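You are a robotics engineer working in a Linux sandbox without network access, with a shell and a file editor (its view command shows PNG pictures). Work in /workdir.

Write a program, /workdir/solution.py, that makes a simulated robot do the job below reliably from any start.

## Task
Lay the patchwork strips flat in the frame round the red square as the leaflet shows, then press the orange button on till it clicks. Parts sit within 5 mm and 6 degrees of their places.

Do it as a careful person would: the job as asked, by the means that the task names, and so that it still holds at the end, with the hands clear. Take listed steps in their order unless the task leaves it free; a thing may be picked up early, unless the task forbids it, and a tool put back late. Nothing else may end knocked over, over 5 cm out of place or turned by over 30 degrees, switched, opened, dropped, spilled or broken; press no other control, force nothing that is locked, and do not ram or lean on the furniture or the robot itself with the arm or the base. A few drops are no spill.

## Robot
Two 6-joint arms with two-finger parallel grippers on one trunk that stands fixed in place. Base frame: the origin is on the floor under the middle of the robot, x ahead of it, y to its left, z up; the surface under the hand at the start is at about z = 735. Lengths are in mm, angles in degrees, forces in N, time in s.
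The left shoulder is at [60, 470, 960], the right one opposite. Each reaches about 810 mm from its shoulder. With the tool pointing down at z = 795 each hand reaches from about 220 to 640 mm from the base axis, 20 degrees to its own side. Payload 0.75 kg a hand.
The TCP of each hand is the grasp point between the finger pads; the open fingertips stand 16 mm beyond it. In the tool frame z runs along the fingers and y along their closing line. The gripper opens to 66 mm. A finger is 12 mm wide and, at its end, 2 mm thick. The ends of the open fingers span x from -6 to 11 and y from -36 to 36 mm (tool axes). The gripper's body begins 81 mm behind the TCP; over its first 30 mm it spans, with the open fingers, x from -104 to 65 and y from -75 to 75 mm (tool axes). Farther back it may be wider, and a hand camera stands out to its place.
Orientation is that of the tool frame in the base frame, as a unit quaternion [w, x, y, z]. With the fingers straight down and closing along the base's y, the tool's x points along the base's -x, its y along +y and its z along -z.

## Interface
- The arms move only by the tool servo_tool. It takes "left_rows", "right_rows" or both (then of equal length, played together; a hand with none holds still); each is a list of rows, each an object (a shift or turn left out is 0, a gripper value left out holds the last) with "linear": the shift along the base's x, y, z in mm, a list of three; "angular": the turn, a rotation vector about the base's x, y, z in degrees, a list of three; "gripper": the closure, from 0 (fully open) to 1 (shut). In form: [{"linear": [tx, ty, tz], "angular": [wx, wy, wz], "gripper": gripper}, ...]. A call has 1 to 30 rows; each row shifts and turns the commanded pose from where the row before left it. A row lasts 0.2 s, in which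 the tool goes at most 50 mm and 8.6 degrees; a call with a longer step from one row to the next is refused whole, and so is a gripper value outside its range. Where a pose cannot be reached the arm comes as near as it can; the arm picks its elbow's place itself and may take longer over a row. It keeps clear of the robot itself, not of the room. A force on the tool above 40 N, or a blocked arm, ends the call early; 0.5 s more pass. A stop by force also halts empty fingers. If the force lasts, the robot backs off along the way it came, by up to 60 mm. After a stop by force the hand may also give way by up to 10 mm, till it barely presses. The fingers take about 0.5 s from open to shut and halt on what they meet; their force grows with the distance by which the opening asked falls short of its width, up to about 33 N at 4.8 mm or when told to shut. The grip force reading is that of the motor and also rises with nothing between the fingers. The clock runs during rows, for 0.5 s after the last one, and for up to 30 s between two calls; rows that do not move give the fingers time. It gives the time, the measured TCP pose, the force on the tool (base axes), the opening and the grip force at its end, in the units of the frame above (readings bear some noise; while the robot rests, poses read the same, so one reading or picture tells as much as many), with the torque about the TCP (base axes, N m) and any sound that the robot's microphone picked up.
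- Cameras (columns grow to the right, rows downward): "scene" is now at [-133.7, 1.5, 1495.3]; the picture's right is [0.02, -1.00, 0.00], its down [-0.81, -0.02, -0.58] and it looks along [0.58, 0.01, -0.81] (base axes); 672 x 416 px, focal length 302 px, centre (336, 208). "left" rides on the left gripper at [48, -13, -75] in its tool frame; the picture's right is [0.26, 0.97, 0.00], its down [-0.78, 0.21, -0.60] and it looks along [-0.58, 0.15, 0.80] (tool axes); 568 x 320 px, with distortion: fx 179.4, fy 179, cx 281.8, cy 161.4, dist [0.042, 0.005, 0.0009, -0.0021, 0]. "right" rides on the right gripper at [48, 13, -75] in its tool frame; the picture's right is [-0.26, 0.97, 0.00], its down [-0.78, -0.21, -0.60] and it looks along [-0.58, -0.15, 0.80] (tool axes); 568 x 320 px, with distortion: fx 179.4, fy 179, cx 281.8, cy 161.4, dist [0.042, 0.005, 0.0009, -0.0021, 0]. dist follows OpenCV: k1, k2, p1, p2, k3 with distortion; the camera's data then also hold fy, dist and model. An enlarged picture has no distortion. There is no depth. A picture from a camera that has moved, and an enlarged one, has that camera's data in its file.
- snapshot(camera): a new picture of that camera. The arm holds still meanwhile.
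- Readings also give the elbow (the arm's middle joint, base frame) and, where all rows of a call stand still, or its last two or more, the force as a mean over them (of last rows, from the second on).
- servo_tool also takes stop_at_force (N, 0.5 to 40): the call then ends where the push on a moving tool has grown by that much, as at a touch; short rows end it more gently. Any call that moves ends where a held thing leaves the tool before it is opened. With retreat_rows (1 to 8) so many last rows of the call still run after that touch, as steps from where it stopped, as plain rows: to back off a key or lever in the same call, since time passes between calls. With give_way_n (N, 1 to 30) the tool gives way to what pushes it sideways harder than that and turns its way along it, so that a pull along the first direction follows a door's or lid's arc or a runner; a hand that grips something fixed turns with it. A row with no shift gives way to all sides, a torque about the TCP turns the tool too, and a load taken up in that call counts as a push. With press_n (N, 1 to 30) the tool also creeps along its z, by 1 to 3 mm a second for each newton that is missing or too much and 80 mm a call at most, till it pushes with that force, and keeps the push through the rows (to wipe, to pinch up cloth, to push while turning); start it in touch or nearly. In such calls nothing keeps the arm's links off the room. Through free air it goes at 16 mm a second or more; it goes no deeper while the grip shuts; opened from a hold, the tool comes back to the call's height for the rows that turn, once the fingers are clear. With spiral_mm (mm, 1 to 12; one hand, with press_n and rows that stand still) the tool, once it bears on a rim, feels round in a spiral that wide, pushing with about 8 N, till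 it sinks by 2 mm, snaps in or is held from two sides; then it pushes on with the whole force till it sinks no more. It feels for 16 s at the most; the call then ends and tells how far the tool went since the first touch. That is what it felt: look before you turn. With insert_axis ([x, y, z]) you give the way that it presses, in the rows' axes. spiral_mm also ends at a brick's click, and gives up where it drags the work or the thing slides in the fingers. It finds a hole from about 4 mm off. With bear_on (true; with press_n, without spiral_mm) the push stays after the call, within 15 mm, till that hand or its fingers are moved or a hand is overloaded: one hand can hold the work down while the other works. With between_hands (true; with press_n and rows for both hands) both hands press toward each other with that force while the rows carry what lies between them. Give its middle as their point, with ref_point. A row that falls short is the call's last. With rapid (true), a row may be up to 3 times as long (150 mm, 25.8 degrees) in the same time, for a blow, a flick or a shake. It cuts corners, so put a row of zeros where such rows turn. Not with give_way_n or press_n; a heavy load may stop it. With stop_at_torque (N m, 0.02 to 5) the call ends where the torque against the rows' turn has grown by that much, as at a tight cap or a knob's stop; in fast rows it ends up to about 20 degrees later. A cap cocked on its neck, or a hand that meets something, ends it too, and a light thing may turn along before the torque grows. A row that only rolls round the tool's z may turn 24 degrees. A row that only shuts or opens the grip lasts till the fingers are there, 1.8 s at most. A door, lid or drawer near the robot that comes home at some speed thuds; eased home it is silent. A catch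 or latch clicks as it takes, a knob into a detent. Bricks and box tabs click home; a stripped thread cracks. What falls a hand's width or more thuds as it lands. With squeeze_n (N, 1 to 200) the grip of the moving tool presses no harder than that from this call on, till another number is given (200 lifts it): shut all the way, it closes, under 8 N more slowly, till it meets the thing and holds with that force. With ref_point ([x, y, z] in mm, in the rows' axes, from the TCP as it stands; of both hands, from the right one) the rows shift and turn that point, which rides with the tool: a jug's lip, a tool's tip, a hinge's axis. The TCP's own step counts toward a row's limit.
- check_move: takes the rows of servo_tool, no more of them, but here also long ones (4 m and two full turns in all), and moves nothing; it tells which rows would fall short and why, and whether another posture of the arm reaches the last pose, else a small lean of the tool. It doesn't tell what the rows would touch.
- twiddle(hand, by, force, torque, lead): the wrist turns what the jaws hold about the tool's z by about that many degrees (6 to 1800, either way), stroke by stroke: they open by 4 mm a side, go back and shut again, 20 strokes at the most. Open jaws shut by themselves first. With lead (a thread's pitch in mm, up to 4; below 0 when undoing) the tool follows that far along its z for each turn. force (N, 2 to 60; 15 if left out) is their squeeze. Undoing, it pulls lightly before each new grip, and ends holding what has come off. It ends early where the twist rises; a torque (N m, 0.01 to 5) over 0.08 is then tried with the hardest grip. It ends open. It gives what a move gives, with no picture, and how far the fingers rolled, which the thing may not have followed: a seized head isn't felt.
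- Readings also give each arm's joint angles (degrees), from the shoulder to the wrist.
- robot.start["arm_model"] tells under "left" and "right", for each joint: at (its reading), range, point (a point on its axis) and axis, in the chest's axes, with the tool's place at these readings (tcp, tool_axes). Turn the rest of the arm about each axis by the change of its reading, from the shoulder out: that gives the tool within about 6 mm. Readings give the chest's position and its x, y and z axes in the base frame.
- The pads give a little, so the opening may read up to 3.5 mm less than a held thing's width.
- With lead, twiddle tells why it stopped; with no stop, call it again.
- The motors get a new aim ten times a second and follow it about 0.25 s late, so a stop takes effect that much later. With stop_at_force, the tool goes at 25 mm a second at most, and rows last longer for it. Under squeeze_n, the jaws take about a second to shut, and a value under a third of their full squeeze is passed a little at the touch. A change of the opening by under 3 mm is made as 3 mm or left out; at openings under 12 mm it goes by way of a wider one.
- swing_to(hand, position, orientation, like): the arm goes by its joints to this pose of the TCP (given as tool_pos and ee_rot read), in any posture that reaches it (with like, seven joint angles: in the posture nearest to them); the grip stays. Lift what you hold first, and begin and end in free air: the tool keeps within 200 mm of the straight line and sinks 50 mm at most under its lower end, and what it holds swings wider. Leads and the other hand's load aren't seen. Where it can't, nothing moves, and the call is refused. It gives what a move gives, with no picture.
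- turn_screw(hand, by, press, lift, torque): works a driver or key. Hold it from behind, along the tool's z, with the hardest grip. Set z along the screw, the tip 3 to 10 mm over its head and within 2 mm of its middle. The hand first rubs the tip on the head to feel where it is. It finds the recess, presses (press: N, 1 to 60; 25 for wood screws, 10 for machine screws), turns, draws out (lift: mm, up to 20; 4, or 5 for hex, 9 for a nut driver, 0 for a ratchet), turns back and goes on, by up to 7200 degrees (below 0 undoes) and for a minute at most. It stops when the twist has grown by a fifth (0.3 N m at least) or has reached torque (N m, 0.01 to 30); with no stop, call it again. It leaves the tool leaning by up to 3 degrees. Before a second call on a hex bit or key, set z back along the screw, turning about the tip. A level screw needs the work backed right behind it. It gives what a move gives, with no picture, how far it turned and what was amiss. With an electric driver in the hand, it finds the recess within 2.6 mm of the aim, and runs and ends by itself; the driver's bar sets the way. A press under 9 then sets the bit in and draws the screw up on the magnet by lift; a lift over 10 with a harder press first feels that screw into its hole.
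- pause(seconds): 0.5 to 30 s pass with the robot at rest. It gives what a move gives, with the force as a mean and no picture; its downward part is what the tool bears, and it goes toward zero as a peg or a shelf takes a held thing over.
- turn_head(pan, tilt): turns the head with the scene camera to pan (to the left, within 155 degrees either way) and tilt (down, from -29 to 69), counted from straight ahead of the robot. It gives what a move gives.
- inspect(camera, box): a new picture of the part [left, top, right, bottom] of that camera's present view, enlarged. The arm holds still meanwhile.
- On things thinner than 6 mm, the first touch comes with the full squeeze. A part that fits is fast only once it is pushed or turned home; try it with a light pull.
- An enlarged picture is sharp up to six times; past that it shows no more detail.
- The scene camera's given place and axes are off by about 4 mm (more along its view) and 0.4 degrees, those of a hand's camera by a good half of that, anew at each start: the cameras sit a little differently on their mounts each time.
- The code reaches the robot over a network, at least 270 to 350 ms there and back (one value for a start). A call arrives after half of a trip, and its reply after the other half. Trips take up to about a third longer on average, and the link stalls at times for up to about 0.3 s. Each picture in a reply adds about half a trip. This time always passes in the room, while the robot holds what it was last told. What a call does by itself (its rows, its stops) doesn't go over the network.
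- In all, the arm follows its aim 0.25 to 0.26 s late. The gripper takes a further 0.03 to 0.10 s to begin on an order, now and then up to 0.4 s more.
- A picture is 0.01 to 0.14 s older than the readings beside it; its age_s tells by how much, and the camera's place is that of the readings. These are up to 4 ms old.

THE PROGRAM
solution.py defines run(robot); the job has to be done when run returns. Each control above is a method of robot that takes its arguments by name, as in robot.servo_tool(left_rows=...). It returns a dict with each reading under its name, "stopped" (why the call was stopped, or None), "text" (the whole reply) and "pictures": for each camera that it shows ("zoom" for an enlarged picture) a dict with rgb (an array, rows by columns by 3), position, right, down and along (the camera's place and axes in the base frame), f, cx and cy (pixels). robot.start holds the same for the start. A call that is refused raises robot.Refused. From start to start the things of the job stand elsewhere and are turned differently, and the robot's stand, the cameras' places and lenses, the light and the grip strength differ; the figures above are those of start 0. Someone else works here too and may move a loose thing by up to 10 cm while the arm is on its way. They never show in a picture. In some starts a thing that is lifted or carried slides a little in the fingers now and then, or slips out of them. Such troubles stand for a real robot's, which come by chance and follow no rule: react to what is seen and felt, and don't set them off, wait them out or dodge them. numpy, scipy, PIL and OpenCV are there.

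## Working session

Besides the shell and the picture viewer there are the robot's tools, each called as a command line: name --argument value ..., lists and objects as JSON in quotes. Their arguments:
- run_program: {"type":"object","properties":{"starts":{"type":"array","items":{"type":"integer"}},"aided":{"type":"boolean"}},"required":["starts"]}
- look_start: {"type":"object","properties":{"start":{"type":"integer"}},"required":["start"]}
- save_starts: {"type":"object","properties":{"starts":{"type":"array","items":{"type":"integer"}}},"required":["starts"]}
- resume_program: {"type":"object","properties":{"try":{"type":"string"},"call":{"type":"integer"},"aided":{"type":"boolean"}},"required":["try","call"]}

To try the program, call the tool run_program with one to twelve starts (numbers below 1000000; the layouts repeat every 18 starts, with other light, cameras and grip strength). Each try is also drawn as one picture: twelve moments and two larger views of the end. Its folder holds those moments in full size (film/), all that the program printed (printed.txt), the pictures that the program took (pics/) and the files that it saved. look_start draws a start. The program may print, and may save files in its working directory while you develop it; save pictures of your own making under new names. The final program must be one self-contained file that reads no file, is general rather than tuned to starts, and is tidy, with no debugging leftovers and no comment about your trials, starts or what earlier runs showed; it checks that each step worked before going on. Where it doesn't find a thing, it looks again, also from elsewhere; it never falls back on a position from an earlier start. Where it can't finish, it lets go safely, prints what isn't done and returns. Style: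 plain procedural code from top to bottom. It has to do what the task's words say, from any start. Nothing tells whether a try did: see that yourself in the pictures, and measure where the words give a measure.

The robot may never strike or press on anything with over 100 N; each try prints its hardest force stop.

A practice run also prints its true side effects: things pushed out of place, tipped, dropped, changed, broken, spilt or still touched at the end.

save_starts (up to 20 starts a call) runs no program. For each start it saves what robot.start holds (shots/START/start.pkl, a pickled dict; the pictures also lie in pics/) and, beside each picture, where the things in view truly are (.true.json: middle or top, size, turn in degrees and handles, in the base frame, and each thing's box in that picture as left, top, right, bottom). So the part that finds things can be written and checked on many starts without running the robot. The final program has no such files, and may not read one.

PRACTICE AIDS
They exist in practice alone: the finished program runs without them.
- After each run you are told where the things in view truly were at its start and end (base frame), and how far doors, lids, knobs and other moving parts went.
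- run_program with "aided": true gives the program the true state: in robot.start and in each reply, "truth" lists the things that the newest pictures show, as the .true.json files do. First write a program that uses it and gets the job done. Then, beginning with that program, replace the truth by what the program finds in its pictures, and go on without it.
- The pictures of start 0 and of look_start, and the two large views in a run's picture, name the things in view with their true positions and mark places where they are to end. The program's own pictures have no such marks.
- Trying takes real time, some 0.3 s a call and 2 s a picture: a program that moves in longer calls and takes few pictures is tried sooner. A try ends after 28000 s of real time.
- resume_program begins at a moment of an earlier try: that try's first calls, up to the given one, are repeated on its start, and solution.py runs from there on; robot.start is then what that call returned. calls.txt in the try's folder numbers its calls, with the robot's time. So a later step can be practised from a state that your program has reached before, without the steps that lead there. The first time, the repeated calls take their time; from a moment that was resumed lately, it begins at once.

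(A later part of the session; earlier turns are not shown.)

View /workdir/runs/003_start0/film.png

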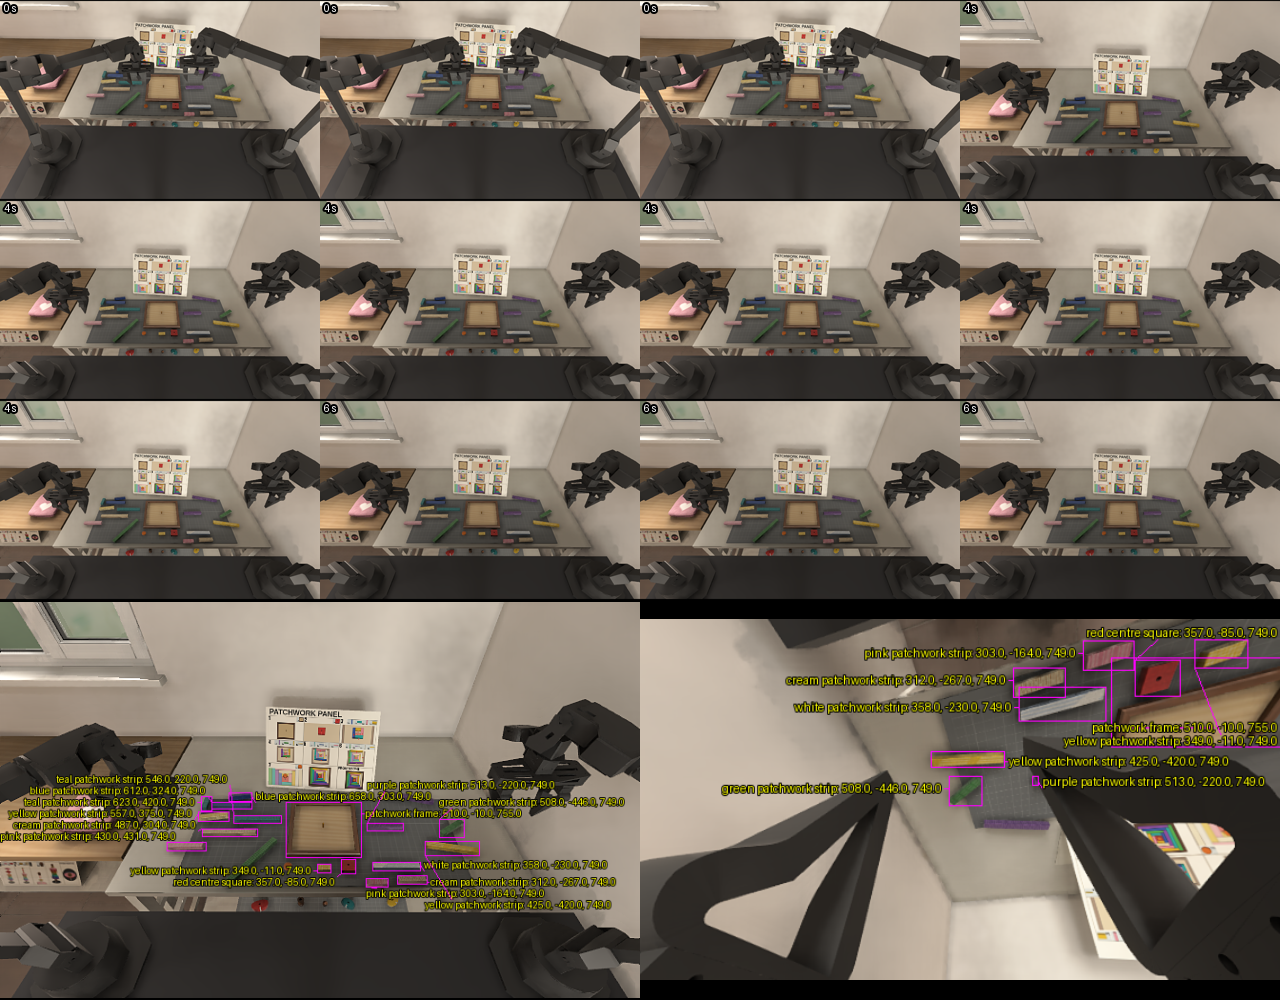

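View /workdir/runs/003_start0/pics/004_zoom.png

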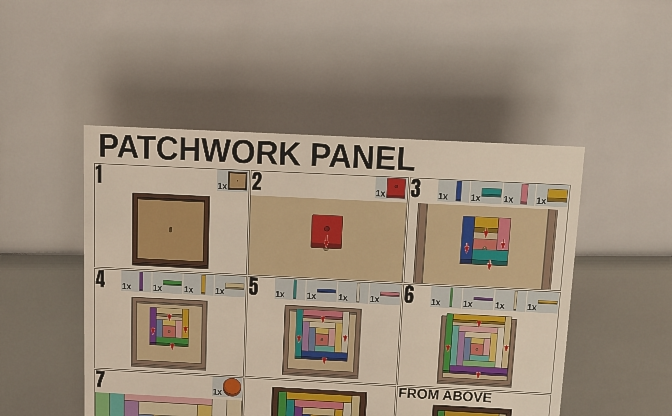

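View /workdir/runs/003_start0/pics/006_zoom.png

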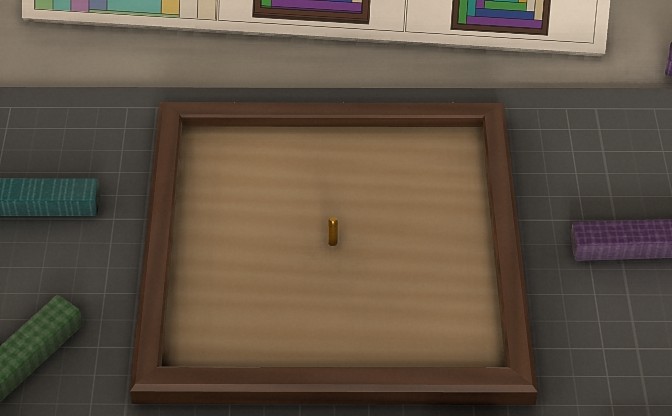

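View /workdir/runs/003_start0/pics/007_zoom.png

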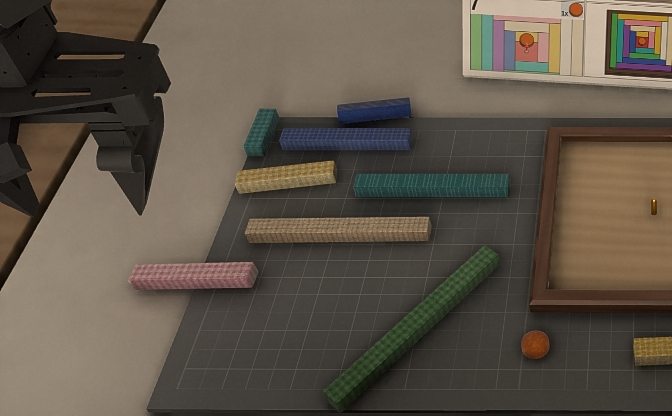

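View /workdir/runs/003_start0/pics/008_zoom.png

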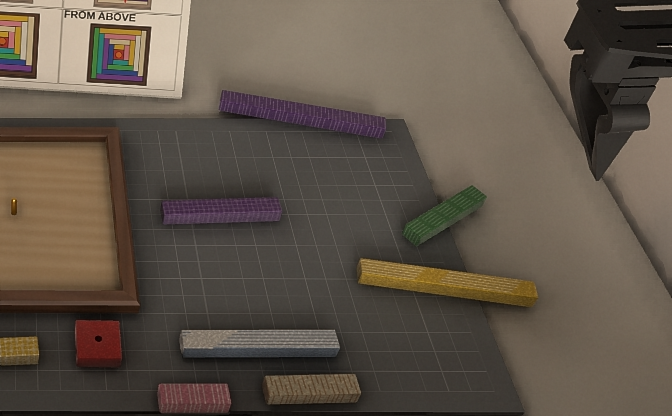

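```bash
cd /workdir; cat > solution.py <<'E'
import numpy as np
def proj(p,P):
    d=np.array(P,float)-p['position']
    return np.array([p['cx']+p['f']*d@p['right']/(d@p['along']),p['cy']+p['f']*d@p['down']/(d@p['along'])])
def run(robot):
    s=robot.start
    dl=(np.array([230,480,1080])-s['left_tool_pos'])/10
    dr=(np.array([230,-480,1080])-s['right_tool_pos'])/10
    r=robot.servo_tool(left_rows=[{"linear":dl.tolist()}]*10,right_rows=[{"linear":dr.tolist()}]*10)
    print(r['text'], list(r['pictures']))
    r=robot.turn_head(pan=0,tilt=50)
    r=robot.snapshot(camera='scene')
    p=r['pictures']['scene']
    def z(P,k):
        c=proj(p,P); w=336/k; h=208/k
        r=robot.inspect(camera='scene',box=[int(c[0]-w),int(c[1]-h),int(c[0]+w),int(c[1]+h)])
        print(r['text'])
    z([850,-30,840],4)
    z([480,330,745],3)
    z([480,-30,745],3)
    z([480,-390,745],3)
E
```

```text
(no output)
```

run_program --starts '[0,1,2,3,4,5,6,7,8]'

```text
start 0: the program ran to its end; ended at 7 s after 7 calls; force stops 0; side effects: none; picture: runs/004_start0/film.png
truly, at the start (base frame, mm): patchwork frame middle [510.0, -10.0, 755.0], turned -90.0 degrees; red centre square middle [357.0, -85.0, 749.0], turned 89.0 degrees; yellow patchwork strip middle [349.0, -11.0, 749.0], turned -87.0 degrees; pink patchwork strip middle [303.0, -164.0, 749.0], turned 90.0 degrees; teal patchwork strip middle [623.0, 420.0, 749.0], turned -1.0 degrees; blue patchwork strip middle [658.0, 303.0, 749.0], turned 104.0 degrees; cream patchwork strip middle [312.0, -267.0, 749.0], turned -88.0 degrees; yellow patchwork strip middle [557.0, 375.0, 749.0], turned 99.0 degrees; green patchwork strip middle [508.0, -446.0, 749.0], turned 122.0 degrees; purple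 patchwork strip middle [513.0, -220.0, 749.0], turned -88.0 degrees; pink patchwork strip middle [430.0, 431.0, 749.0], turned -93.0 degrees; white patchwork strip middle [358.0, -230.0, 749.0], turned -90.0 degrees; blue patchwork strip middle [612.0, 324.0, 749.0], turned -90.0 degrees; teal patchwork strip middle [546.0, 220.0, 749.0], turned -90.0 degrees; yellow patchwork strip middle [425.0, -420.0, 749.0], turned 80.0 degrees; cream patchwork strip middle [487.0, 304.0, 749.0], turned -89.0 degrees
truly, at the end (base frame, mm): patchwork frame middle [510.0, -10.0, 755.0], turned -90.0 degrees; red centre square middle [357.0, -85.0, 749.0], turned 89.0 degrees; yellow patchwork strip middle [349.0, -11.0, 749.0], turned -87.0 degrees; pink patchwork strip middle [303.0, -164.0, 749.0], turned 90.0 degrees; teal patchwork strip middle [623.0, 420.0, 749.0], turned -1.0 degrees; blue patchwork strip middle [658.0, 303.0, 749.0], turned 104.0 degrees; cream patchwork strip middle [312.0, -267.0, 749.0], turned -88.0 degrees; yellow patchwork strip middle [557.0, 375.0, 749.0], turned 99.0 degrees; green patchwork strip middle [508.0, -446.0, 749.0], turned 122.0 degrees; purple patchwork strip middle [513.0, -220.0, 749.0], turned -88.0 degrees; pink patchwork strip middle [430.0, 431.0, 749.0], turned -93.0 degrees; white patchwork strip middle [358.0, -230.0, 749.0], turned -90.0 degrees; blue patchwork strip middle [612.0, 324.0, 749.0], turned -90.0 degrees; teal patchwork strip middle [546.0, 220.0, 749.0], turned -90.0 degrees; yellow patchwork strip middle [425.0, -420.0, 749.0], turned 80.0 degrees; cream patchwork strip middle [487.0, 304.0, 749.0], turned -89.0 degrees
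clock: 2.7
left_tool_pos: [231.0, 477.2, 1084.2]
left_ee_rot: [-0.004, 0.003, 1.0, -0.002]
left_contact_force: [3.8, 0.2, 1.2]
left_moment: [0.04, -0.16, 0.03]
left_opening: 65.9
left_gripper_force: 0.1
left_joint angles: [-2.7, -35.2, 0.0, 116.7, 0.2, 99.0, -2.9]
left_elbow: [-64.0, 464.0, 1240.1]
right_tool_pos: [235.3, -478.2, 1086.3]
right_ee_rot: [-0.002, -0.003, 1.0, 0.004]
right_contact_force: [6.3, -0.6, 3.7]
right_moment: [0.09, -0.23, 0.01]
right_opening: 65.9
right_gripper_force: 0.1
right_joint angles: [-3.1, -34.4, 0.0, 115.8, 0.4, 98.8, -3.4]
right_elbow: [-60.1, -463.2, 1241.0]
left joints allow a turn about the tool's z of: [170.0, -170.0]
right joints allow a turn about the tool's z of: [180.0, -170.0]
chest position: [-0.1, 0.0, 959.9]
chest axes: [[1.0, 0.0, 0.0], [0.0, 1.0, 0.0], [0.0, 0.0, 1.0]]
head pan, tilt: [1.1, 54.5] []
4.00 times; it has an f, cx and cy of its own
3.00 times; it has an f, cx and cy of its own
3.00 times; it has an f, cx and cy of its own
2.99 times; it has an f, cx and cy of its own

start 1: the program ran to its end; ended at 7 s after 7 calls; force stops 0; side effects: none; picture: runs/004_start1/film.png
truly, at the start (base frame, mm): patchwork frame middle [510.0, -10.0, 755.0], turned -90.0 degrees; red centre square middle [321.0, -67.0, 749.0], turned -159.0 degrees; yellow patchwork strip middle [339.0, 205.0, 749.0], turned 16.0 degrees; pink patchwork strip middle [459.0, -171.0, 749.0], turned 125.0 degrees; teal patchwork strip middle [548.0, 364.0, 749.0], turned -92.0 degrees; blue patchwork strip middle [622.0, 167.0, 749.0], turned -153.0 degrees; cream patchwork strip middle [320.0, -342.0, 749.0], turned 159.0 degrees; yellow patchwork strip middle [380.0, 432.0, 749.0], turned -97.0 degrees; green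 patchwork strip middle [442.0, -386.0, 749.0], turned 104.0 degrees; purple patchwork strip middle [513.0, -220.0, 749.0], turned -88.0 degrees; pink patchwork strip middle [362.0, 298.0, 749.0], turned 97.0 degrees; white patchwork strip middle [324.0, -181.0, 749.0], turned 61.0 degrees; blue patchwork strip middle [589.0, 318.0, 749.0], turned -94.0 degrees; teal patchwork strip middle [664.0, 360.0, 748.0], turned 104.0 degrees; yellow patchwork strip middle [370.0, -466.0, 748.0], turned 106.0 degrees; cream patchwork strip middle [487.0, 304.0, 749.0], turned -89.0 degrees
truly, at the end (base frame, mm): patchwork frame middle [510.0, -10.0, 755.0], turned -90.0 degrees; red centre square middle [321.0, -67.0, 749.0], turned -159.0 degrees; yellow patchwork strip middle [339.0, 205.0, 749.0], turned 16.0 degrees; pink patchwork strip middle [459.0, -171.0, 749.0], turned 125.0 degrees; teal patchwork strip middle [548.0, 364.0, 749.0], turned -92.0 degrees; blue patchwork strip middle [622.0, 167.0, 749.0], turned -153.0 degrees; cream patchwork strip middle [320.0, -342.0, 749.0], turned 159.0 degrees; yellow patchwork strip middle [380.0, 432.0, 749.0], turned -97.0 degrees; green patchwork strip middle [442.0, -386.0, 749.0], turned 104.0 degrees; purple patchwork strip middle [513.0, -220.0, 749.0], turned -88.0 degrees; pink patchwork strip middle [362.0, 298.0, 749.0], turned 97.0 degrees; white patchwork strip middle [324.0, -181.0, 749.0], turned 61.0 degrees; blue patchwork strip middle [589.0, 318.0, 749.0], turned -94.0 degrees; teal patchwork strip middle [664.0, 360.0, 748.0], turned 104.0 degrees; yellow patchwork strip middle [370.0, -466.0, 748.0], turned 106.0 degrees; cream patchwork strip middle [487.0, 304.0, 749.0], turned -89.0 degrees
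clock: 2.7
left_tool_pos: [233.7, 478.1, 1083.4]
left_ee_rot: [-0.002, 0.002, 1.0, -0.002]
left_contact_force: [5.8, 0.1, 1.7]
left_moment: [-0.04, -0.18, -0.03]
left_opening: 66.0
left_gripper_force: 0.0
left_joint angles: [-2.8, -34.8, 0.0, 116.6, 0.2, 98.4, -3.0]
left_elbow: [-61.9, 464.1, 1240.0]
right_tool_pos: [233.1, -478.2, 1084.5]
right_ee_rot: [-0.003, -0.003, 1.0, 0.002]
right_contact_force: [6.6, -0.1, 2.8]
right_moment: [-0.02, -0.22, -0.01]
right_opening: 66.0
right_gripper_force: 0.1
right_joint angles: [-3.0, -34.7, 0.0, 116.4, 0.3, 98.8, -3.3]
right_elbow: [-62.0, -464.0, 1240.1]
left joints allow a turn about the tool's z of: [170.0, -170.0]
right joints allow a turn about the tool's z of: [170.0, -170.0]
chest position: [0.1, -0.2, 960.0]
chest axes: [[1.0, 0.0, 0.0], [0.0, 1.0, 0.0], [0.0, 0.0, 1.0]]
head pan, tilt: [-7.0, 47.5] []
4.00 times; it has an f, cx and cy of its own
2.99 times; it has an f, cx and cy of its own
2.99 times; it has an f, cx and cy of its own
3.00 times; it has an f, cx and cy of its own

start 2: the program ran to its end; ended at 7 s after 7 calls; force stops 0; side effects: none; picture: runs/004_start2/film.png
truly, at the start (base frame, mm): patchwork frame middle [510.0, -10.0, 755.0], turned -90.0 degrees; red centre square middle [343.0, -70.0, 749.0], turned -78.0 degrees; yellow patchwork strip middle [303.0, -6.0, 749.0], turned -168.0 degrees; pink patchwork strip middle [308.0, -146.0, 749.0], turned -118.0 degrees; teal patchwork strip middle [548.0, 364.0, 749.0], turned -92.0 degrees; blue patchwork strip middle [623.0, 157.0, 749.0], turned 54.0 degrees; cream patchwork strip middle [337.0, -414.0, 749.0], turned -82.0 degrees; yellow patchwork strip middle [377.0, 413.0, 749.0], turned -137.0 degrees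; green patchwork strip middle [518.0, -364.0, 749.0], turned -93.0 degrees; purple patchwork strip middle [513.0, -220.0, 749.0], turned -88.0 degrees; pink patchwork strip middle [325.0, 165.0, 749.0], turned -86.0 degrees; white patchwork strip middle [358.0, -275.0, 749.0], turned -74.0 degrees; blue patchwork strip middle [638.0, 341.0, 749.0], turned -113.0 degrees; teal patchwork strip middle [546.0, 220.0, 749.0], turned -90.0 degrees; yellow patchwork strip middle [434.0, -334.0, 749.0], turned -89.0 degrees; cream patchwork strip middle [487.0, 304.0, 749.0], turned -89.0 degrees
truly, at the end (base frame, mm): patchwork frame middle [510.0, -10.0, 755.0], turned -90.0 degrees; red centre square middle [343.0, -70.0, 749.0], turned -78.0 degrees; yellow patchwork strip middle [303.0, -6.0, 749.0], turned -168.0 degrees; pink patchwork strip middle [308.0, -146.0, 749.0], turned -118.0 degrees; teal patchwork strip middle [548.0, 364.0, 749.0], turned -92.0 degrees; blue patchwork strip middle [623.0, 157.0, 749.0], turned 54.0 degrees; cream patchwork strip middle [337.0, -414.0, 749.0], turned -82.0 degrees; yellow patchwork strip middle [377.0, 413.0, 749.0], turned -137.0 degrees; green patchwork strip middle [518.0, -364.0, 749.0], turned -93.0 degrees; purple patchwork strip middle [513.0, -220.0, 749.0], turned -88.0 degrees; pink patchwork strip middle [325.0, 165.0, 749.0], turned -86.0 degrees; white patchwork strip middle [358.0, -275.0, 749.0], turned -74.0 degrees; blue patchwork strip middle [638.0, 341.0, 749.0], turned -113.0 degrees; teal patchwork strip middle [546.0, 220.0, 749.0], turned -90.0 degrees; yellow patchwork strip middle [434.0, -334.0, 749.0], turned -89.0 degrees; cream patchwork strip middle [487.0, 304.0, 749.0], turned -89.0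 degrees
clock: 2.7
left_tool_pos: [234.0, 479.1, 1084.3]
left_ee_rot: [-0.002, 0.001, 1.0, 0.0]
left_contact_force: [7.1, 0.1, 3.8]
left_moment: [0.04, -0.19, 0.02]
left_opening: 65.9
left_gripper_force: 0.1
left_joint angles: [-2.9, -34.7, 0.0, 116.4, 0.0, 98.6, -3.1]
left_elbow: [-60.8, 464.1, 1241.0]
right_tool_pos: [231.9, -479.0, 1082.9]
right_ee_rot: [-0.01, -0.003, 1.0, 0.003]
right_contact_force: [3.1, -0.9, -2.0]
right_moment: [-0.05, -0.15, -0.01]
right_opening: 65.9
right_gripper_force: 0.2
right_joint angles: [-3.3, -34.5, 0.0, 116.5, 0.3, 99.2, -3.6]
right_elbow: [-61.2, -462.7, 1240.9]
left joints allow a turn about the tool's z of: [170.0, -180.0]
right joints allow a turn about the tool's z of: [180.0, -170.0]
chest position: [0.0, -0.0, 960.1]
chest axes: [[1.0, 0.0, 0.0], [0.0, 1.0, 0.0], [0.0, 0.0, 1.0]]
head pan, tilt: [-7.7, 50.3] []
4.00 times; it has an f, cx and cy of its own
2.99 times; it has an f, cx and cy of its own
3.00 times; it has an f, cx and cy of its own
3.00 times; it has an f, cx and cy of its own

start 3: the program ran to its end; ended at 7 s after 7 calls; force stops 0; side effects: none; picture: runs/004_start3/film.png
truly, at the start (base frame, mm): patchwork frame middle [510.0, -10.0, 755.0], turned -90.0 degrees; red centre square middle [343.0, -70.0, 749.0], turned -78.0 degrees; yellow patchwork strip middle [420.0, 203.0, 749.0], turned 0.0 degrees; pink patchwork strip middle [501.0, -317.0, 749.0], turned 164.0 degrees; teal patchwork strip middle [301.0, 387.0, 749.0], turned -104.0 degrees; blue patchwork strip middle [620.0, 155.0, 749.0], turned -135.0 degrees; cream patchwork strip middle [337.0, -471.0, 747.0], turned 63.0 degrees; yellow patchwork strip middle [440.0, 440.0, 748.0], turned -102.0 degrees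; green patchwork strip middle [397.0, -412.0, 749.0], turned 93.0 degrees; purple patchwork strip middle [495.0, -203.0, 749.0], turned -93.0 degrees; pink patchwork strip middle [344.0, 149.0, 749.0], turned 102.0 degrees; white patchwork strip middle [341.0, -206.0, 749.0], turned -58.0 degrees; blue patchwork strip middle [612.0, 324.0, 749.0], turned -90.0 degrees; teal patchwork strip middle [546.0, 220.0, 749.0], turned -90.0 degrees; yellow patchwork strip middle [359.0, -322.0, 749.0], turned -180.0 degrees; cream patchwork strip middle [487.0, 304.0, 749.0], turned -89.0 degrees
truly, at the end (base frame, mm): patchwork frame middle [510.0, -10.0, 755.0], turned -90.0 degrees; red centre square middle [343.0, -70.0, 749.0], turned -78.0 degrees; yellow patchwork strip middle [420.0, 203.0, 749.0], turned 0.0 degrees; pink patchwork strip middle [501.0, -317.0, 749.0], turned 164.0 degrees; teal patchwork strip middle [301.0, 387.0, 749.0], turned -104.0 degrees; blue patchwork strip middle [620.0, 155.0, 749.0], turned -135.0 degrees; cream patchwork strip middle [337.0, -471.0, 747.0], turned 63.0 degrees; yellow patchwork strip middle [440.0, 440.0, 748.0], turned -102.0 degrees; green patchwork strip middle [397.0, -412.0, 749.0], turned 93.0 degrees; purple patchwork strip middle [495.0, -203.0, 749.0], turned -93.0 degrees; pink patchwork strip middle [344.0, 149.0, 749.0], turned 102.0 degrees; white patchwork strip middle [341.0, -206.0, 749.0], turned -58.0 degrees; blue patchwork strip middle [612.0, 324.0, 749.0], turned -90.0 degrees; teal patchwork strip middle [546.0, 220.0, 749.0], turned -90.0 degrees; yellow patchwork strip middle [359.0, -322.0, 749.0], turned -180.0 degrees; cream patchwork strip middle [487.0, 304.0, 749.0], turned -89.0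 degrees
clock: 2.7
left_tool_pos: [232.6, 479.2, 1084.2]
left_ee_rot: [-0.002, 0.002, 1.0, -0.003]
left_contact_force: [6.7, 0.6, 3.1]
left_moment: [0.04, -0.22, 0.04]
left_opening: 66.0
left_gripper_force: 0.0
left_joint angles: [-3.5, -34.9, 0.0, 116.5, 0.4, 98.8, -3.7]
left_elbow: [-62.0, 463.1, 1240.0]
right_tool_pos: [234.3, -479.6, 1086.6]
right_ee_rot: [-0.003, -0.002, 1.0, 0.002]
right_contact_force: [7.2, -1.0, 3.4]
right_moment: [-0.07, -0.24, -0.04]
right_opening: 66.0
right_gripper_force: 0.1
right_joint angles: [-3.4, -34.4, 0.0, 115.8, 0.2, 99.1, -3.6]
right_elbow: [-60.1, -463.0, 1241.1]
left joints allow a turn about the tool's z of: [170.0, -180.0]
right joints allow a turn about the tool's z of: [180.0, -170.0]
chest position: [0.1, -0.0, 960.0]
chest axes: [[1.0, 0.0, 0.0], [0.0, 1.0, 0.0], [0.0, 0.0, 1.0]]
head pan, tilt: [-9.3, 45.6] []
4.00 times; it has an f, cx and cy of its own
2.99 times; it has an f, cx and cy of its own
3.00 times; it has an f, cx and cy of its own
3.00 times; it has an f, cx and cy of its own

start 4: the program ran to its end; ended at 7 s after 7 calls; force stops 0; side effects: none; picture: runs/004_start4/film.png
truly, at the start (base frame, mm): patchwork frame middle [510.0, -10.0, 755.0], turned -90.0 degrees; red centre square middle [309.0, -59.0, 749.0], turned -18.0 degrees; yellow patchwork strip middle [342.0, 115.0, 749.0], turned -7.0 degrees; pink patchwork strip middle [382.0, -196.0, 749.0], turned -67.0 degrees; teal patchwork strip middle [441.0, 434.0, 748.0], turned 102.0 degrees; blue patchwork strip middle [608.0, 180.0, 749.0], turned -88.0 degrees; cream patchwork strip middle [353.0, -431.0, 749.0], turned -115.0 degrees; yellow patchwork strip middle [346.0, 401.0, 749.0], turned -144.0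 degrees; green patchwork strip middle [518.0, -364.0, 749.0], turned -93.0 degrees; purple patchwork strip middle [513.0, -220.0, 749.0], turned -88.0 degrees; pink patchwork strip middle [352.0, 200.0, 749.0], turned -90.0 degrees; white patchwork strip middle [311.0, -195.0, 749.0], turned 107.0 degrees; blue patchwork strip middle [612.0, 324.0, 749.0], turned -90.0 degrees; teal patchwork strip middle [550.0, 244.0, 749.0], turned 77.0 degrees; yellow patchwork strip middle [434.0, -334.0, 749.0], turned -89.0 degrees; cream patchwork strip middle [538.0, 446.0, 748.0], turned 86.0 degrees
truly, at the end (base frame, mm): patchwork frame middle [510.0, -10.0, 755.0], turned -90.0 degrees; red centre square middle [309.0, -59.0, 749.0], turned -18.0 degrees; yellow patchwork strip middle [342.0, 115.0, 749.0], turned -7.0 degrees; pink patchwork strip middle [382.0, -196.0, 749.0], turned -67.0 degrees; teal patchwork strip middle [441.0, 434.0, 748.0], turned 102.0 degrees; blue patchwork strip middle [608.0, 180.0, 749.0], turned -88.0 degrees; cream patchwork strip middle [353.0, -431.0, 749.0], turned -115.0 degrees; yellow patchwork strip middle [346.0, 401.0, 749.0], turned -144.0 degrees; green patchwork strip middle [518.0, -364.0, 749.0], turned -93.0 degrees; purple patchwork strip middle [513.0, -220.0, 749.0], turned -88.0 degrees; pink patchwork strip middle [352.0, 200.0, 749.0], turned -90.0 degrees; white patchwork strip middle [311.0, -195.0, 749.0], turned 107.0 degrees; blue patchwork strip middle [612.0, 324.0, 749.0], turned -90.0 degrees; teal patchwork strip middle [550.0, 244.0, 749.0], turned 77.0 degrees; yellow patchwork strip middle [434.0, -334.0, 749.0], turned -89.0 degrees; cream patchwork strip middle [538.0, 446.0, 748.0], turned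 86.0 degrees
clock: 2.7
left_tool_pos: [231.8, 478.2, 1084.7]
left_ee_rot: [-0.004, 0.002, 1.0, -0.003]
left_contact_force: [7.1, 0.5, 4.1]
left_moment: [0.03, -0.18, 0.03]
left_opening: 66.1
left_gripper_force: 0.0
left_joint angles: [-3.0, -35.0, 0.0, 116.5, 0.3, 99.0, -3.2]
left_elbow: [-62.9, 464.1, 1239.9]
right_tool_pos: [234.0, -479.7, 1086.2]
right_ee_rot: [-0.002, -0.002, 1.0, 0.002]
right_contact_force: [4.9, -0.7, 3.8]
right_moment: [-0.06, -0.24, 0.02]
right_opening: 66.1
right_gripper_force: 0.0
right_joint angles: [-3.4, -34.6, 0.0, 115.9, 0.2, 98.9, -3.6]
right_elbow: [-61.0, -462.9, 1240.9]
left joints allow a turn about the tool's z of: [170.0, -170.0]
right joints allow a turn about the tool's z of: [180.0, -170.0]
chest position: [0.1, 0.1, 960.0]
chest axes: [[1.0, 0.0, 0.0], [0.0, 1.0, 0.0], [0.0, 0.0, 1.0]]
head pan, tilt: [-8.3, 55.9] []
4.00 times; it has an f, cx and cy of its own
2.99 times; it has an f, cx and cy of its own
2.99 times; it has an f, cx and cy of its own
2.99 times; it has an f, cx and cy of its own

start 5: the program ran to its end; ended at 7 s after 7 calls; force stops 0; side effects: none; picture: runs/004_start5/film.png
truly, at the start (base frame, mm): patchwork frame middle [461.0, -52.0, 755.0], turned -89.0 degrees; red centre square middle [295.0, -114.0, 749.0], turned -77.0 degrees; yellow patchwork strip middle [286.0, -11.0, 749.0], turned -130.0 degrees; pink patchwork strip middle [358.0, -212.0, 749.0], turned 156.0 degrees; teal patchwork strip middle [506.0, 347.0, 749.0], turned 177.0 degrees; blue patchwork strip middle [557.0, 139.0, 749.0], turned -87.0 degrees; cream patchwork strip middle [327.0, -375.0, 749.0], turned 125.0 degrees; yellow patchwork strip middle [304.0, 355.0, 749.0], turned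 -155.0 degrees; green patchwork strip middle [351.0, -512.0, 746.0], turned 171.0 degrees; purple patchwork strip middle [466.0, -262.0, 749.0], turned -87.0 degrees; pink patchwork strip middle [300.0, 156.0, 749.0], turned -89.0 degrees; white patchwork strip middle [280.0, -221.0, 749.0], turned -70.0 degrees; blue patchwork strip middle [559.0, 283.0, 749.0], turned -89.0 degrees; teal patchwork strip middle [494.0, 178.0, 749.0], turned -89.0 degrees; yellow patchwork strip middle [420.0, -372.0, 749.0], turned 85.0 degrees; cream patchwork strip middle [417.0, 369.0, 749.0], turned 98.0 degrees
truly, at the end (base frame, mm): patchwork frame middle [461.0, -52.0, 755.0], turned -89.0 degrees; red centre square middle [295.0, -114.0, 749.0], turned -77.0 degrees; yellow patchwork strip middle [286.0, -11.0, 749.0], turned -130.0 degrees; pink patchwork strip middle [358.0, -212.0, 749.0], turned 156.0 degrees; teal patchwork strip middle [506.0, 347.0, 749.0], turned 177.0 degrees; blue patchwork strip middle [557.0, 139.0, 749.0], turned -87.0 degrees; cream patchwork strip middle [327.0, -375.0, 749.0], turned 125.0 degrees; yellow patchwork strip middle [304.0, 355.0, 749.0], turned -155.0 degrees; green patchwork strip middle [351.0, -512.0, 746.0], turned 171.0 degrees; purple patchwork strip middle [466.0, -262.0, 749.0], turned -87.0 degrees; pink patchwork strip middle [300.0, 156.0, 749.0], turned -89.0 degrees; white patchwork strip middle [280.0, -221.0, 749.0], turned -70.0 degrees; blue patchwork strip middle [559.0, 283.0, 749.0], turned -89.0 degrees; teal patchwork strip middle [494.0, 178.0, 749.0], turned -89.0 degrees; yellow patchwork strip middle [420.0, -372.0, 749.0], turned 85.0 degrees; cream patchwork strip middle [417.0, 369.0, 749.0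], turned 98.0 degrees
clock: 2.7
left_tool_pos: [231.1, 478.3, 1088.0]
left_ee_rot: [0.0, 0.003, 1.0, -0.002]
left_contact_force: [6.6, 0.0, 4.3]
left_moment: [0.04, -0.17, 0.04]
left_opening: 66.0
left_gripper_force: 0.1
left_joint angles: [-3.0, -35.3, 0.0, 116.0, 0.2, 99.3, -3.3]
left_elbow: [-64.1, 463.1, 1238.9]
right_tool_pos: [234.7, -478.6, 1084.8]
right_ee_rot: [-0.001, 0.0, 1.0, 0.001]
right_contact_force: [6.6, 0.9, 3.5]
right_moment: [-0.05, -0.21, 0.0]
right_opening: 66.0
right_gripper_force: 0.0
right_joint angles: [-2.9, -34.6, 0.0, 116.2, 0.0, 98.5, -2.9]
right_elbow: [-61.1, -463.7, 1241.1]
left joints allow a turn about the tool's z of: [170.0, -170.0]
right joints allow a turn about the tool's z of: [170.0, -170.0]
chest position: [-0.1, 0.1, 960.0]
chest axes: [[1.0, 0.0, 0.0], [0.0, 1.0, 0.0], [0.0, 0.0, 1.0]]
head pan, tilt: [1.2, 62.0] []
4.00 times; it has an f, cx and cy of its own
2.99 times; it has an f, cx and cy of its own
2.99 times; it has an f, cx and cy of its own
2.99 times; it has an f, cx and cy of its own

start 6: the program ran to its end; ended at 7 s after 7 calls; force stops 0; side effects: none; picture: runs/004_start6/film.png
truly, at the start (base frame, mm): patchwork frame middle [517.0, -46.0, 755.0], turned -90.0 degrees; red centre square middle [348.0, -139.0, 749.0], turned -104.0 degrees; yellow patchwork strip middle [323.0, 206.0, 749.0], turned -103.0 degrees; pink patchwork strip middle [429.0, -210.0, 749.0], turned -50.0 degrees; teal patchwork strip middle [547.0, 365.0, 749.0], turned -158.0 degrees; blue patchwork strip middle [625.0, 156.0, 749.0], turned 168.0 degrees; cream patchwork strip middle [318.0, -431.0, 749.0], turned -24.0 degrees; yellow patchwork strip middle [398.0, 349.0, 749.0], turned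 13.0 degrees; green patchwork strip middle [508.0, -464.0, 749.0], turned 143.0 degrees; purple patchwork strip middle [480.0, -262.0, 749.0], turned -93.0 degrees; pink patchwork strip middle [478.0, 303.0, 749.0], turned 92.0 degrees; white patchwork strip middle [364.0, -265.0, 749.0], turned -90.0 degrees; blue patchwork strip middle [647.0, 287.0, 749.0], turned -157.0 degrees; teal patchwork strip middle [554.0, 184.0, 749.0], turned -90.0 degrees; yellow patchwork strip middle [440.0, -369.0, 749.0], turned -90.0 degrees; cream patchwork strip middle [372.0, 488.0, 743.0], turned -139.0 degrees
truly, at the end (base frame, mm): patchwork frame middle [517.0, -46.0, 755.0], turned -90.0 degrees; red centre square middle [348.0, -139.0, 749.0], turned -104.0 degrees; yellow patchwork strip middle [323.0, 206.0, 749.0], turned -103.0 degrees; pink patchwork strip middle [429.0, -210.0, 749.0], turned -50.0 degrees; teal patchwork strip middle [547.0, 365.0, 749.0], turned -158.0 degrees; blue patchwork strip middle [625.0, 156.0, 749.0], turned 168.0 degrees; cream patchwork strip middle [318.0, -431.0, 749.0], turned -24.0 degrees; yellow patchwork strip middle [398.0, 349.0, 749.0], turned 13.0 degrees; green patchwork strip middle [508.0, -464.0, 749.0], turned 143.0 degrees; purple patchwork strip middle [480.0, -262.0, 749.0], turned -93.0 degrees; pink patchwork strip middle [478.0, 303.0, 749.0], turned 92.0 degrees; white patchwork strip middle [364.0, -265.0, 749.0], turned -90.0 degrees; blue patchwork strip middle [647.0, 287.0, 749.0], turned -157.0 degrees; teal patchwork strip middle [554.0, 184.0, 749.0], turned -90.0 degrees; yellow patchwork strip middle [440.0, -369.0, 749.0], turned -90.0 degrees; cream patchwork strip middle [372.0, 488.0, 743.0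], turned -139.0 degrees
clock: 2.7
left_tool_pos: [235.0, 477.5, 1084.6]
left_ee_rot: [-0.005, 0.002, 1.0, -0.003]
left_contact_force: [4.5, 0.9, 0.5]
left_moment: [0.05, -0.24, 0.04]
left_opening: 65.9
left_gripper_force: 0.0
left_joint angles: [-3.0, -34.2, 0.0, 116.0, 0.4, 98.8, -3.2]
left_elbow: [-59.1, 464.2, 1242.0]
right_tool_pos: [234.9, -478.5, 1086.5]
right_ee_rot: [-0.001, -0.002, 1.0, 0.004]
right_contact_force: [6.9, 0.2, 3.8]
right_moment: [-0.03, -0.26, -0.04]
right_opening: 65.9
right_gripper_force: 0.1
right_joint angles: [-3.2, -34.5, 0.0, 115.8, 0.4, 98.8, -3.4]
right_elbow: [-61.1, -463.0, 1240.8]
left joints allow a turn about the tool's z of: [170.0, -170.0]
right joints allow a turn about the tool's z of: [180.0, -170.0]
chest position: [0.1, 0.0, 960.0]
chest axes: [[1.0, 0.0, 0.0], [0.0, 1.0, 0.0], [0.0, 0.0, 1.0]]
head pan, tilt: [-4.0, 51.7] []
4.00 times; it has an f, cx and cy of its own
2.99 times; it has an f, cx and cy of its own
2.99 times; it has an f, cx and cy of its own
2.99 times; it has an f, cx and cy of its own

start 7: the program ran to its end; ended at 7 s after 7 calls; force stops 0; side effects: none; picture: runs/004_start7/film.png
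truly, at the start (base frame, mm): patchwork frame middle [510.0, -10.0, 755.0], turned -90.0 degrees; red centre square middle [346.0, -97.0, 749.0], turned 176.0 degrees; yellow patchwork strip middle [351.0, -13.0, 749.0], turned -25.0 degrees; pink patchwork strip middle [472.0, -383.0, 749.0], turned 49.0 degrees; teal patchwork strip middle [469.0, 392.0, 749.0], turned 84.0 degrees; blue patchwork strip middle [612.0, 203.0, 749.0], turned -3.0 degrees; cream patchwork strip middle [508.0, -466.0, 747.0], turned 59.0 degrees; yellow patchwork strip middle [326.0, 400.0, 749.0], turned -48.0 degrees; green patchwork strip middle [586.0, -386.0, 749.0], turned -174.0 degrees; purple patchwork strip middle [520.0, -275.0, 749.0], turned 75.0 degrees; pink patchwork strip middle [344.0, 145.0, 749.0], turned 94.0 degrees; white patchwork strip middle [326.0, -206.0, 749.0], turned 96.0 degrees; blue patchwork strip middle [678.0, 353.0, 745.0], turned -95.0 degrees; teal patchwork strip middle [546.0, 220.0, 749.0], turned -90.0 degrees; yellow patchwork strip middle [378.0, -219.0, 749.0], turned -93.0 degrees; cream patchwork strip middle [492.0, 254.0, 749.0], turned 101.0 degrees
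truly, at the end (base frame, mm): patchwork frame middle [510.0, -10.0, 755.0], turned -90.0 degrees; red centre square middle [346.0, -97.0, 749.0], turned 176.0 degrees; yellow patchwork strip middle [351.0, -13.0, 749.0], turned -25.0 degrees; pink patchwork strip middle [472.0, -383.0, 749.0], turned 49.0 degrees; teal patchwork strip middle [469.0, 392.0, 749.0], turned 84.0 degrees; blue patchwork strip middle [612.0, 203.0, 749.0], turned -3.0 degrees; cream patchwork strip middle [508.0, -466.0, 747.0], turned 59.0 degrees; yellow patchwork strip middle [326.0, 400.0, 749.0], turned -48.0 degrees; green patchwork strip middle [586.0, -386.0, 749.0], turned -174.0 degrees; purple patchwork strip middle [520.0, -275.0, 749.0], turned 75.0 degrees; pink patchwork strip middle [344.0, 145.0, 749.0], turned 94.0 degrees; white patchwork strip middle [326.0, -206.0, 749.0], turned 96.0 degrees; blue patchwork strip middle [678.0, 353.0, 745.0], turned -95.0 degrees; teal patchwork strip middle [546.0, 220.0, 749.0], turned -90.0 degrees; yellow patchwork strip middle [378.0, -219.0, 749.0], turned -93.0 degrees; cream patchwork strip middle [492.0, 254.0, 749.0], turned 101.0 degrees
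clock: 2.8
left_tool_pos: [232.9, 479.0, 1087.1]
left_ee_rot: [0.0, 0.002, 1.0, -0.003]
left_contact_force: [6.1, -0.2, 3.8]
left_moment: [0.03, -0.24, 0.04]
left_opening: 66.0
left_gripper_force: 0.1
left_joint angles: [-3.3, -35.0, 0.0, 116.0, 0.3, 99.0, -3.5]
left_elbow: [-62.8, 462.9, 1240.1]
right_tool_pos: [232.9, -478.1, 1084.6]
right_ee_rot: [-0.006, -0.003, 1.0, 0.003]
right_contact_force: [2.1, -1.3, -4.5]
right_moment: [-0.09, -0.24, -0.05]
right_opening: 66.0
right_gripper_force: 0.1
right_joint angles: [-3.0, -34.6, 0.0, 116.2, 0.3, 99.1, -3.3]
right_elbow: [-61.1, -464.0, 1241.1]
left joints allow a turn about the tool's z of: [170.0, -170.0]
right joints allow a turn about the tool's z of: [170.0, -170.0]
chest position: [0.1, 0.0, 960.0]
chest axes: [[1.0, 0.0, 0.0], [0.0, 1.0, 0.0], [0.0, 0.0, 1.0]]
head pan, tilt: [1.6, 60.0] []
4.00 times; it has an f, cx and cy of its own
2.99 times; it has an f, cx and cy of its own
2.99 times; it has an f, cx and cy of its own
2.99 times; it has an f, cx and cy of its own

start 8: the program ran to its end; ended at 7 s after 7 calls; force stops 0; side effects: none; picture: runs/004_start8/film.png
truly, at the start (base frame, mm): patchwork frame middle [512.0, -20.0, 755.0], turned -90.0 degrees; red centre square middle [349.0, -39.0, 749.0], turned -84.0 degrees; yellow patchwork strip middle [481.0, 150.0, 749.0], turned -93.0 degrees; pink patchwork strip middle [299.0, -207.0, 749.0], turned 105.0 degrees; teal patchwork strip middle [443.0, 416.0, 749.0], turned -110.0 degrees; blue patchwork strip middle [609.0, 171.0, 749.0], turned -87.0 degrees; cream patchwork strip middle [387.0, -445.0, 749.0], turned -77.0 degrees; yellow patchwork strip middle [349.0, 431.0, 748.0], turned 95.0 degrees; green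 patchwork strip middle [571.0, -446.0, 749.0], turned -69.0 degrees; purple patchwork strip middle [487.0, -203.0, 749.0], turned 43.0 degrees; pink patchwork strip middle [336.0, 149.0, 749.0], turned -106.0 degrees; white patchwork strip middle [361.0, -241.0, 749.0], turned -89.0 degrees; blue patchwork strip middle [610.0, 345.0, 749.0], turned 67.0 degrees; teal patchwork strip middle [547.0, 211.0, 749.0], turned -90.0 degrees; yellow patchwork strip middle [333.0, -447.0, 749.0], turned -84.0 degrees; cream patchwork strip middle [487.0, 294.0, 749.0], turned -89.0 degrees
truly, at the end (base frame, mm): patchwork frame middle [512.0, -20.0, 755.0], turned -90.0 degrees; red centre square middle [349.0, -39.0, 749.0], turned -84.0 degrees; yellow patchwork strip middle [481.0, 150.0, 749.0], turned -93.0 degrees; pink patchwork strip middle [299.0, -207.0, 749.0], turned 105.0 degrees; teal patchwork strip middle [443.0, 416.0, 749.0], turned -110.0 degrees; blue patchwork strip middle [609.0, 171.0, 749.0], turned -87.0 degrees; cream patchwork strip middle [387.0, -445.0, 749.0], turned -77.0 degrees; yellow patchwork strip middle [349.0, 431.0, 748.0], turned 95.0 degrees; green patchwork strip middle [571.0, -446.0, 749.0], turned -69.0 degrees; purple patchwork strip middle [487.0, -203.0, 749.0], turned 43.0 degrees; pink patchwork strip middle [336.0, 149.0, 749.0], turned -106.0 degrees; white patchwork strip middle [361.0, -241.0, 749.0], turned -89.0 degrees; blue patchwork strip middle [610.0, 345.0, 749.0], turned 67.0 degrees; teal patchwork strip middle [547.0, 211.0, 749.0], turned -90.0 degrees; yellow patchwork strip middle [333.0, -447.0, 749.0], turned -84.0 degrees; cream patchwork strip middle [487.0, 294.0, 749.0], turned -89.0 degrees
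clock: 2.7
left_tool_pos: [232.5, 480.6, 1085.3]
left_ee_rot: [-0.004, 0.003, 1.0, -0.006]
left_contact_force: [6.1, 0.5, 2.9]
left_moment: [-0.03, -0.2, 0.01]
left_opening: 65.9
left_gripper_force: 0.1
left_joint angles: [-4.2, -34.8, 0.0, 116.3, 0.6, 99.1, -4.4]
left_elbow: [-62.0, 461.4, 1240.1]
right_tool_pos: [231.7, -478.8, 1086.3]
right_ee_rot: [-0.003, -0.002, 1.0, 0.002]
right_contact_force: [6.4, -1.1, 4.1]
right_moment: [-0.06, -0.2, -0.01]
right_opening: 65.9
right_gripper_force: 0.0
right_joint angles: [-3.2, -35.0, 0.0, 116.2, 0.2, 99.2, -3.4]
right_elbow: [-63.0, -462.9, 1239.9]
left joints allow a turn about the tool's z of: [170.0, -180.0]
right joints allow a turn about the tool's z of: [180.0, -170.0]
chest position: [-0.0, -0.2, 960.0]
chest axes: [[1.0, 0.0, 0.0], [0.0, 1.0, 0.0], [0.0, 0.0, 1.0]]
head pan, tilt: [-11.2, 40.4] []
4.00 times; it has an f, cx and cy of its own
2.99 times; it has an f, cx and cy of its own
2.99 times; it has an f, cx and cy of its own
3.00 times; it has an f, cx and cy of its own
```

```bash
cd /workdir; cat > mont.py <<'E'
import sys,cv2,numpy as np
def mont(files,cols,out,scale=1.0):
    ims=[cv2.imread(f) if isinstance(f,str) else f for f in files]
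    h=max(i.shape[0] for i in ims); w=max(i.shape[1] for i in ims)
    rows=(len(ims)+cols-1)//cols
    M=np.zeros((rows*h,cols*w,3),np.uint8)
    for k,i in enumerate(ims):
        M[(k//cols)*h:(k//cols)*h+i.shape[0],(k%cols)*w:(k%cols)*w+i.shape[1]]=i
    if scale!=1: M=cv2.resize(M,None,fx=scale,fy=scale,interpolation=cv2.INTER_AREA if scale<1 else cv2.INTER_CUBIC)
    cv2.imwrite(out,M)
if __name__=='__main__':
    mont(sys.argv[4:],int(sys.argv[2]),sys.argv[1],float(sys.argv[3]))
E
python3 mont.py pics/m.png 3 1 runs/004_start?/pics/004_zoom.png; python3 mont.py pics/m2.png 1 2.5 runs/004_start0/pics/004_zoom.png
```

```text
(no output)
```

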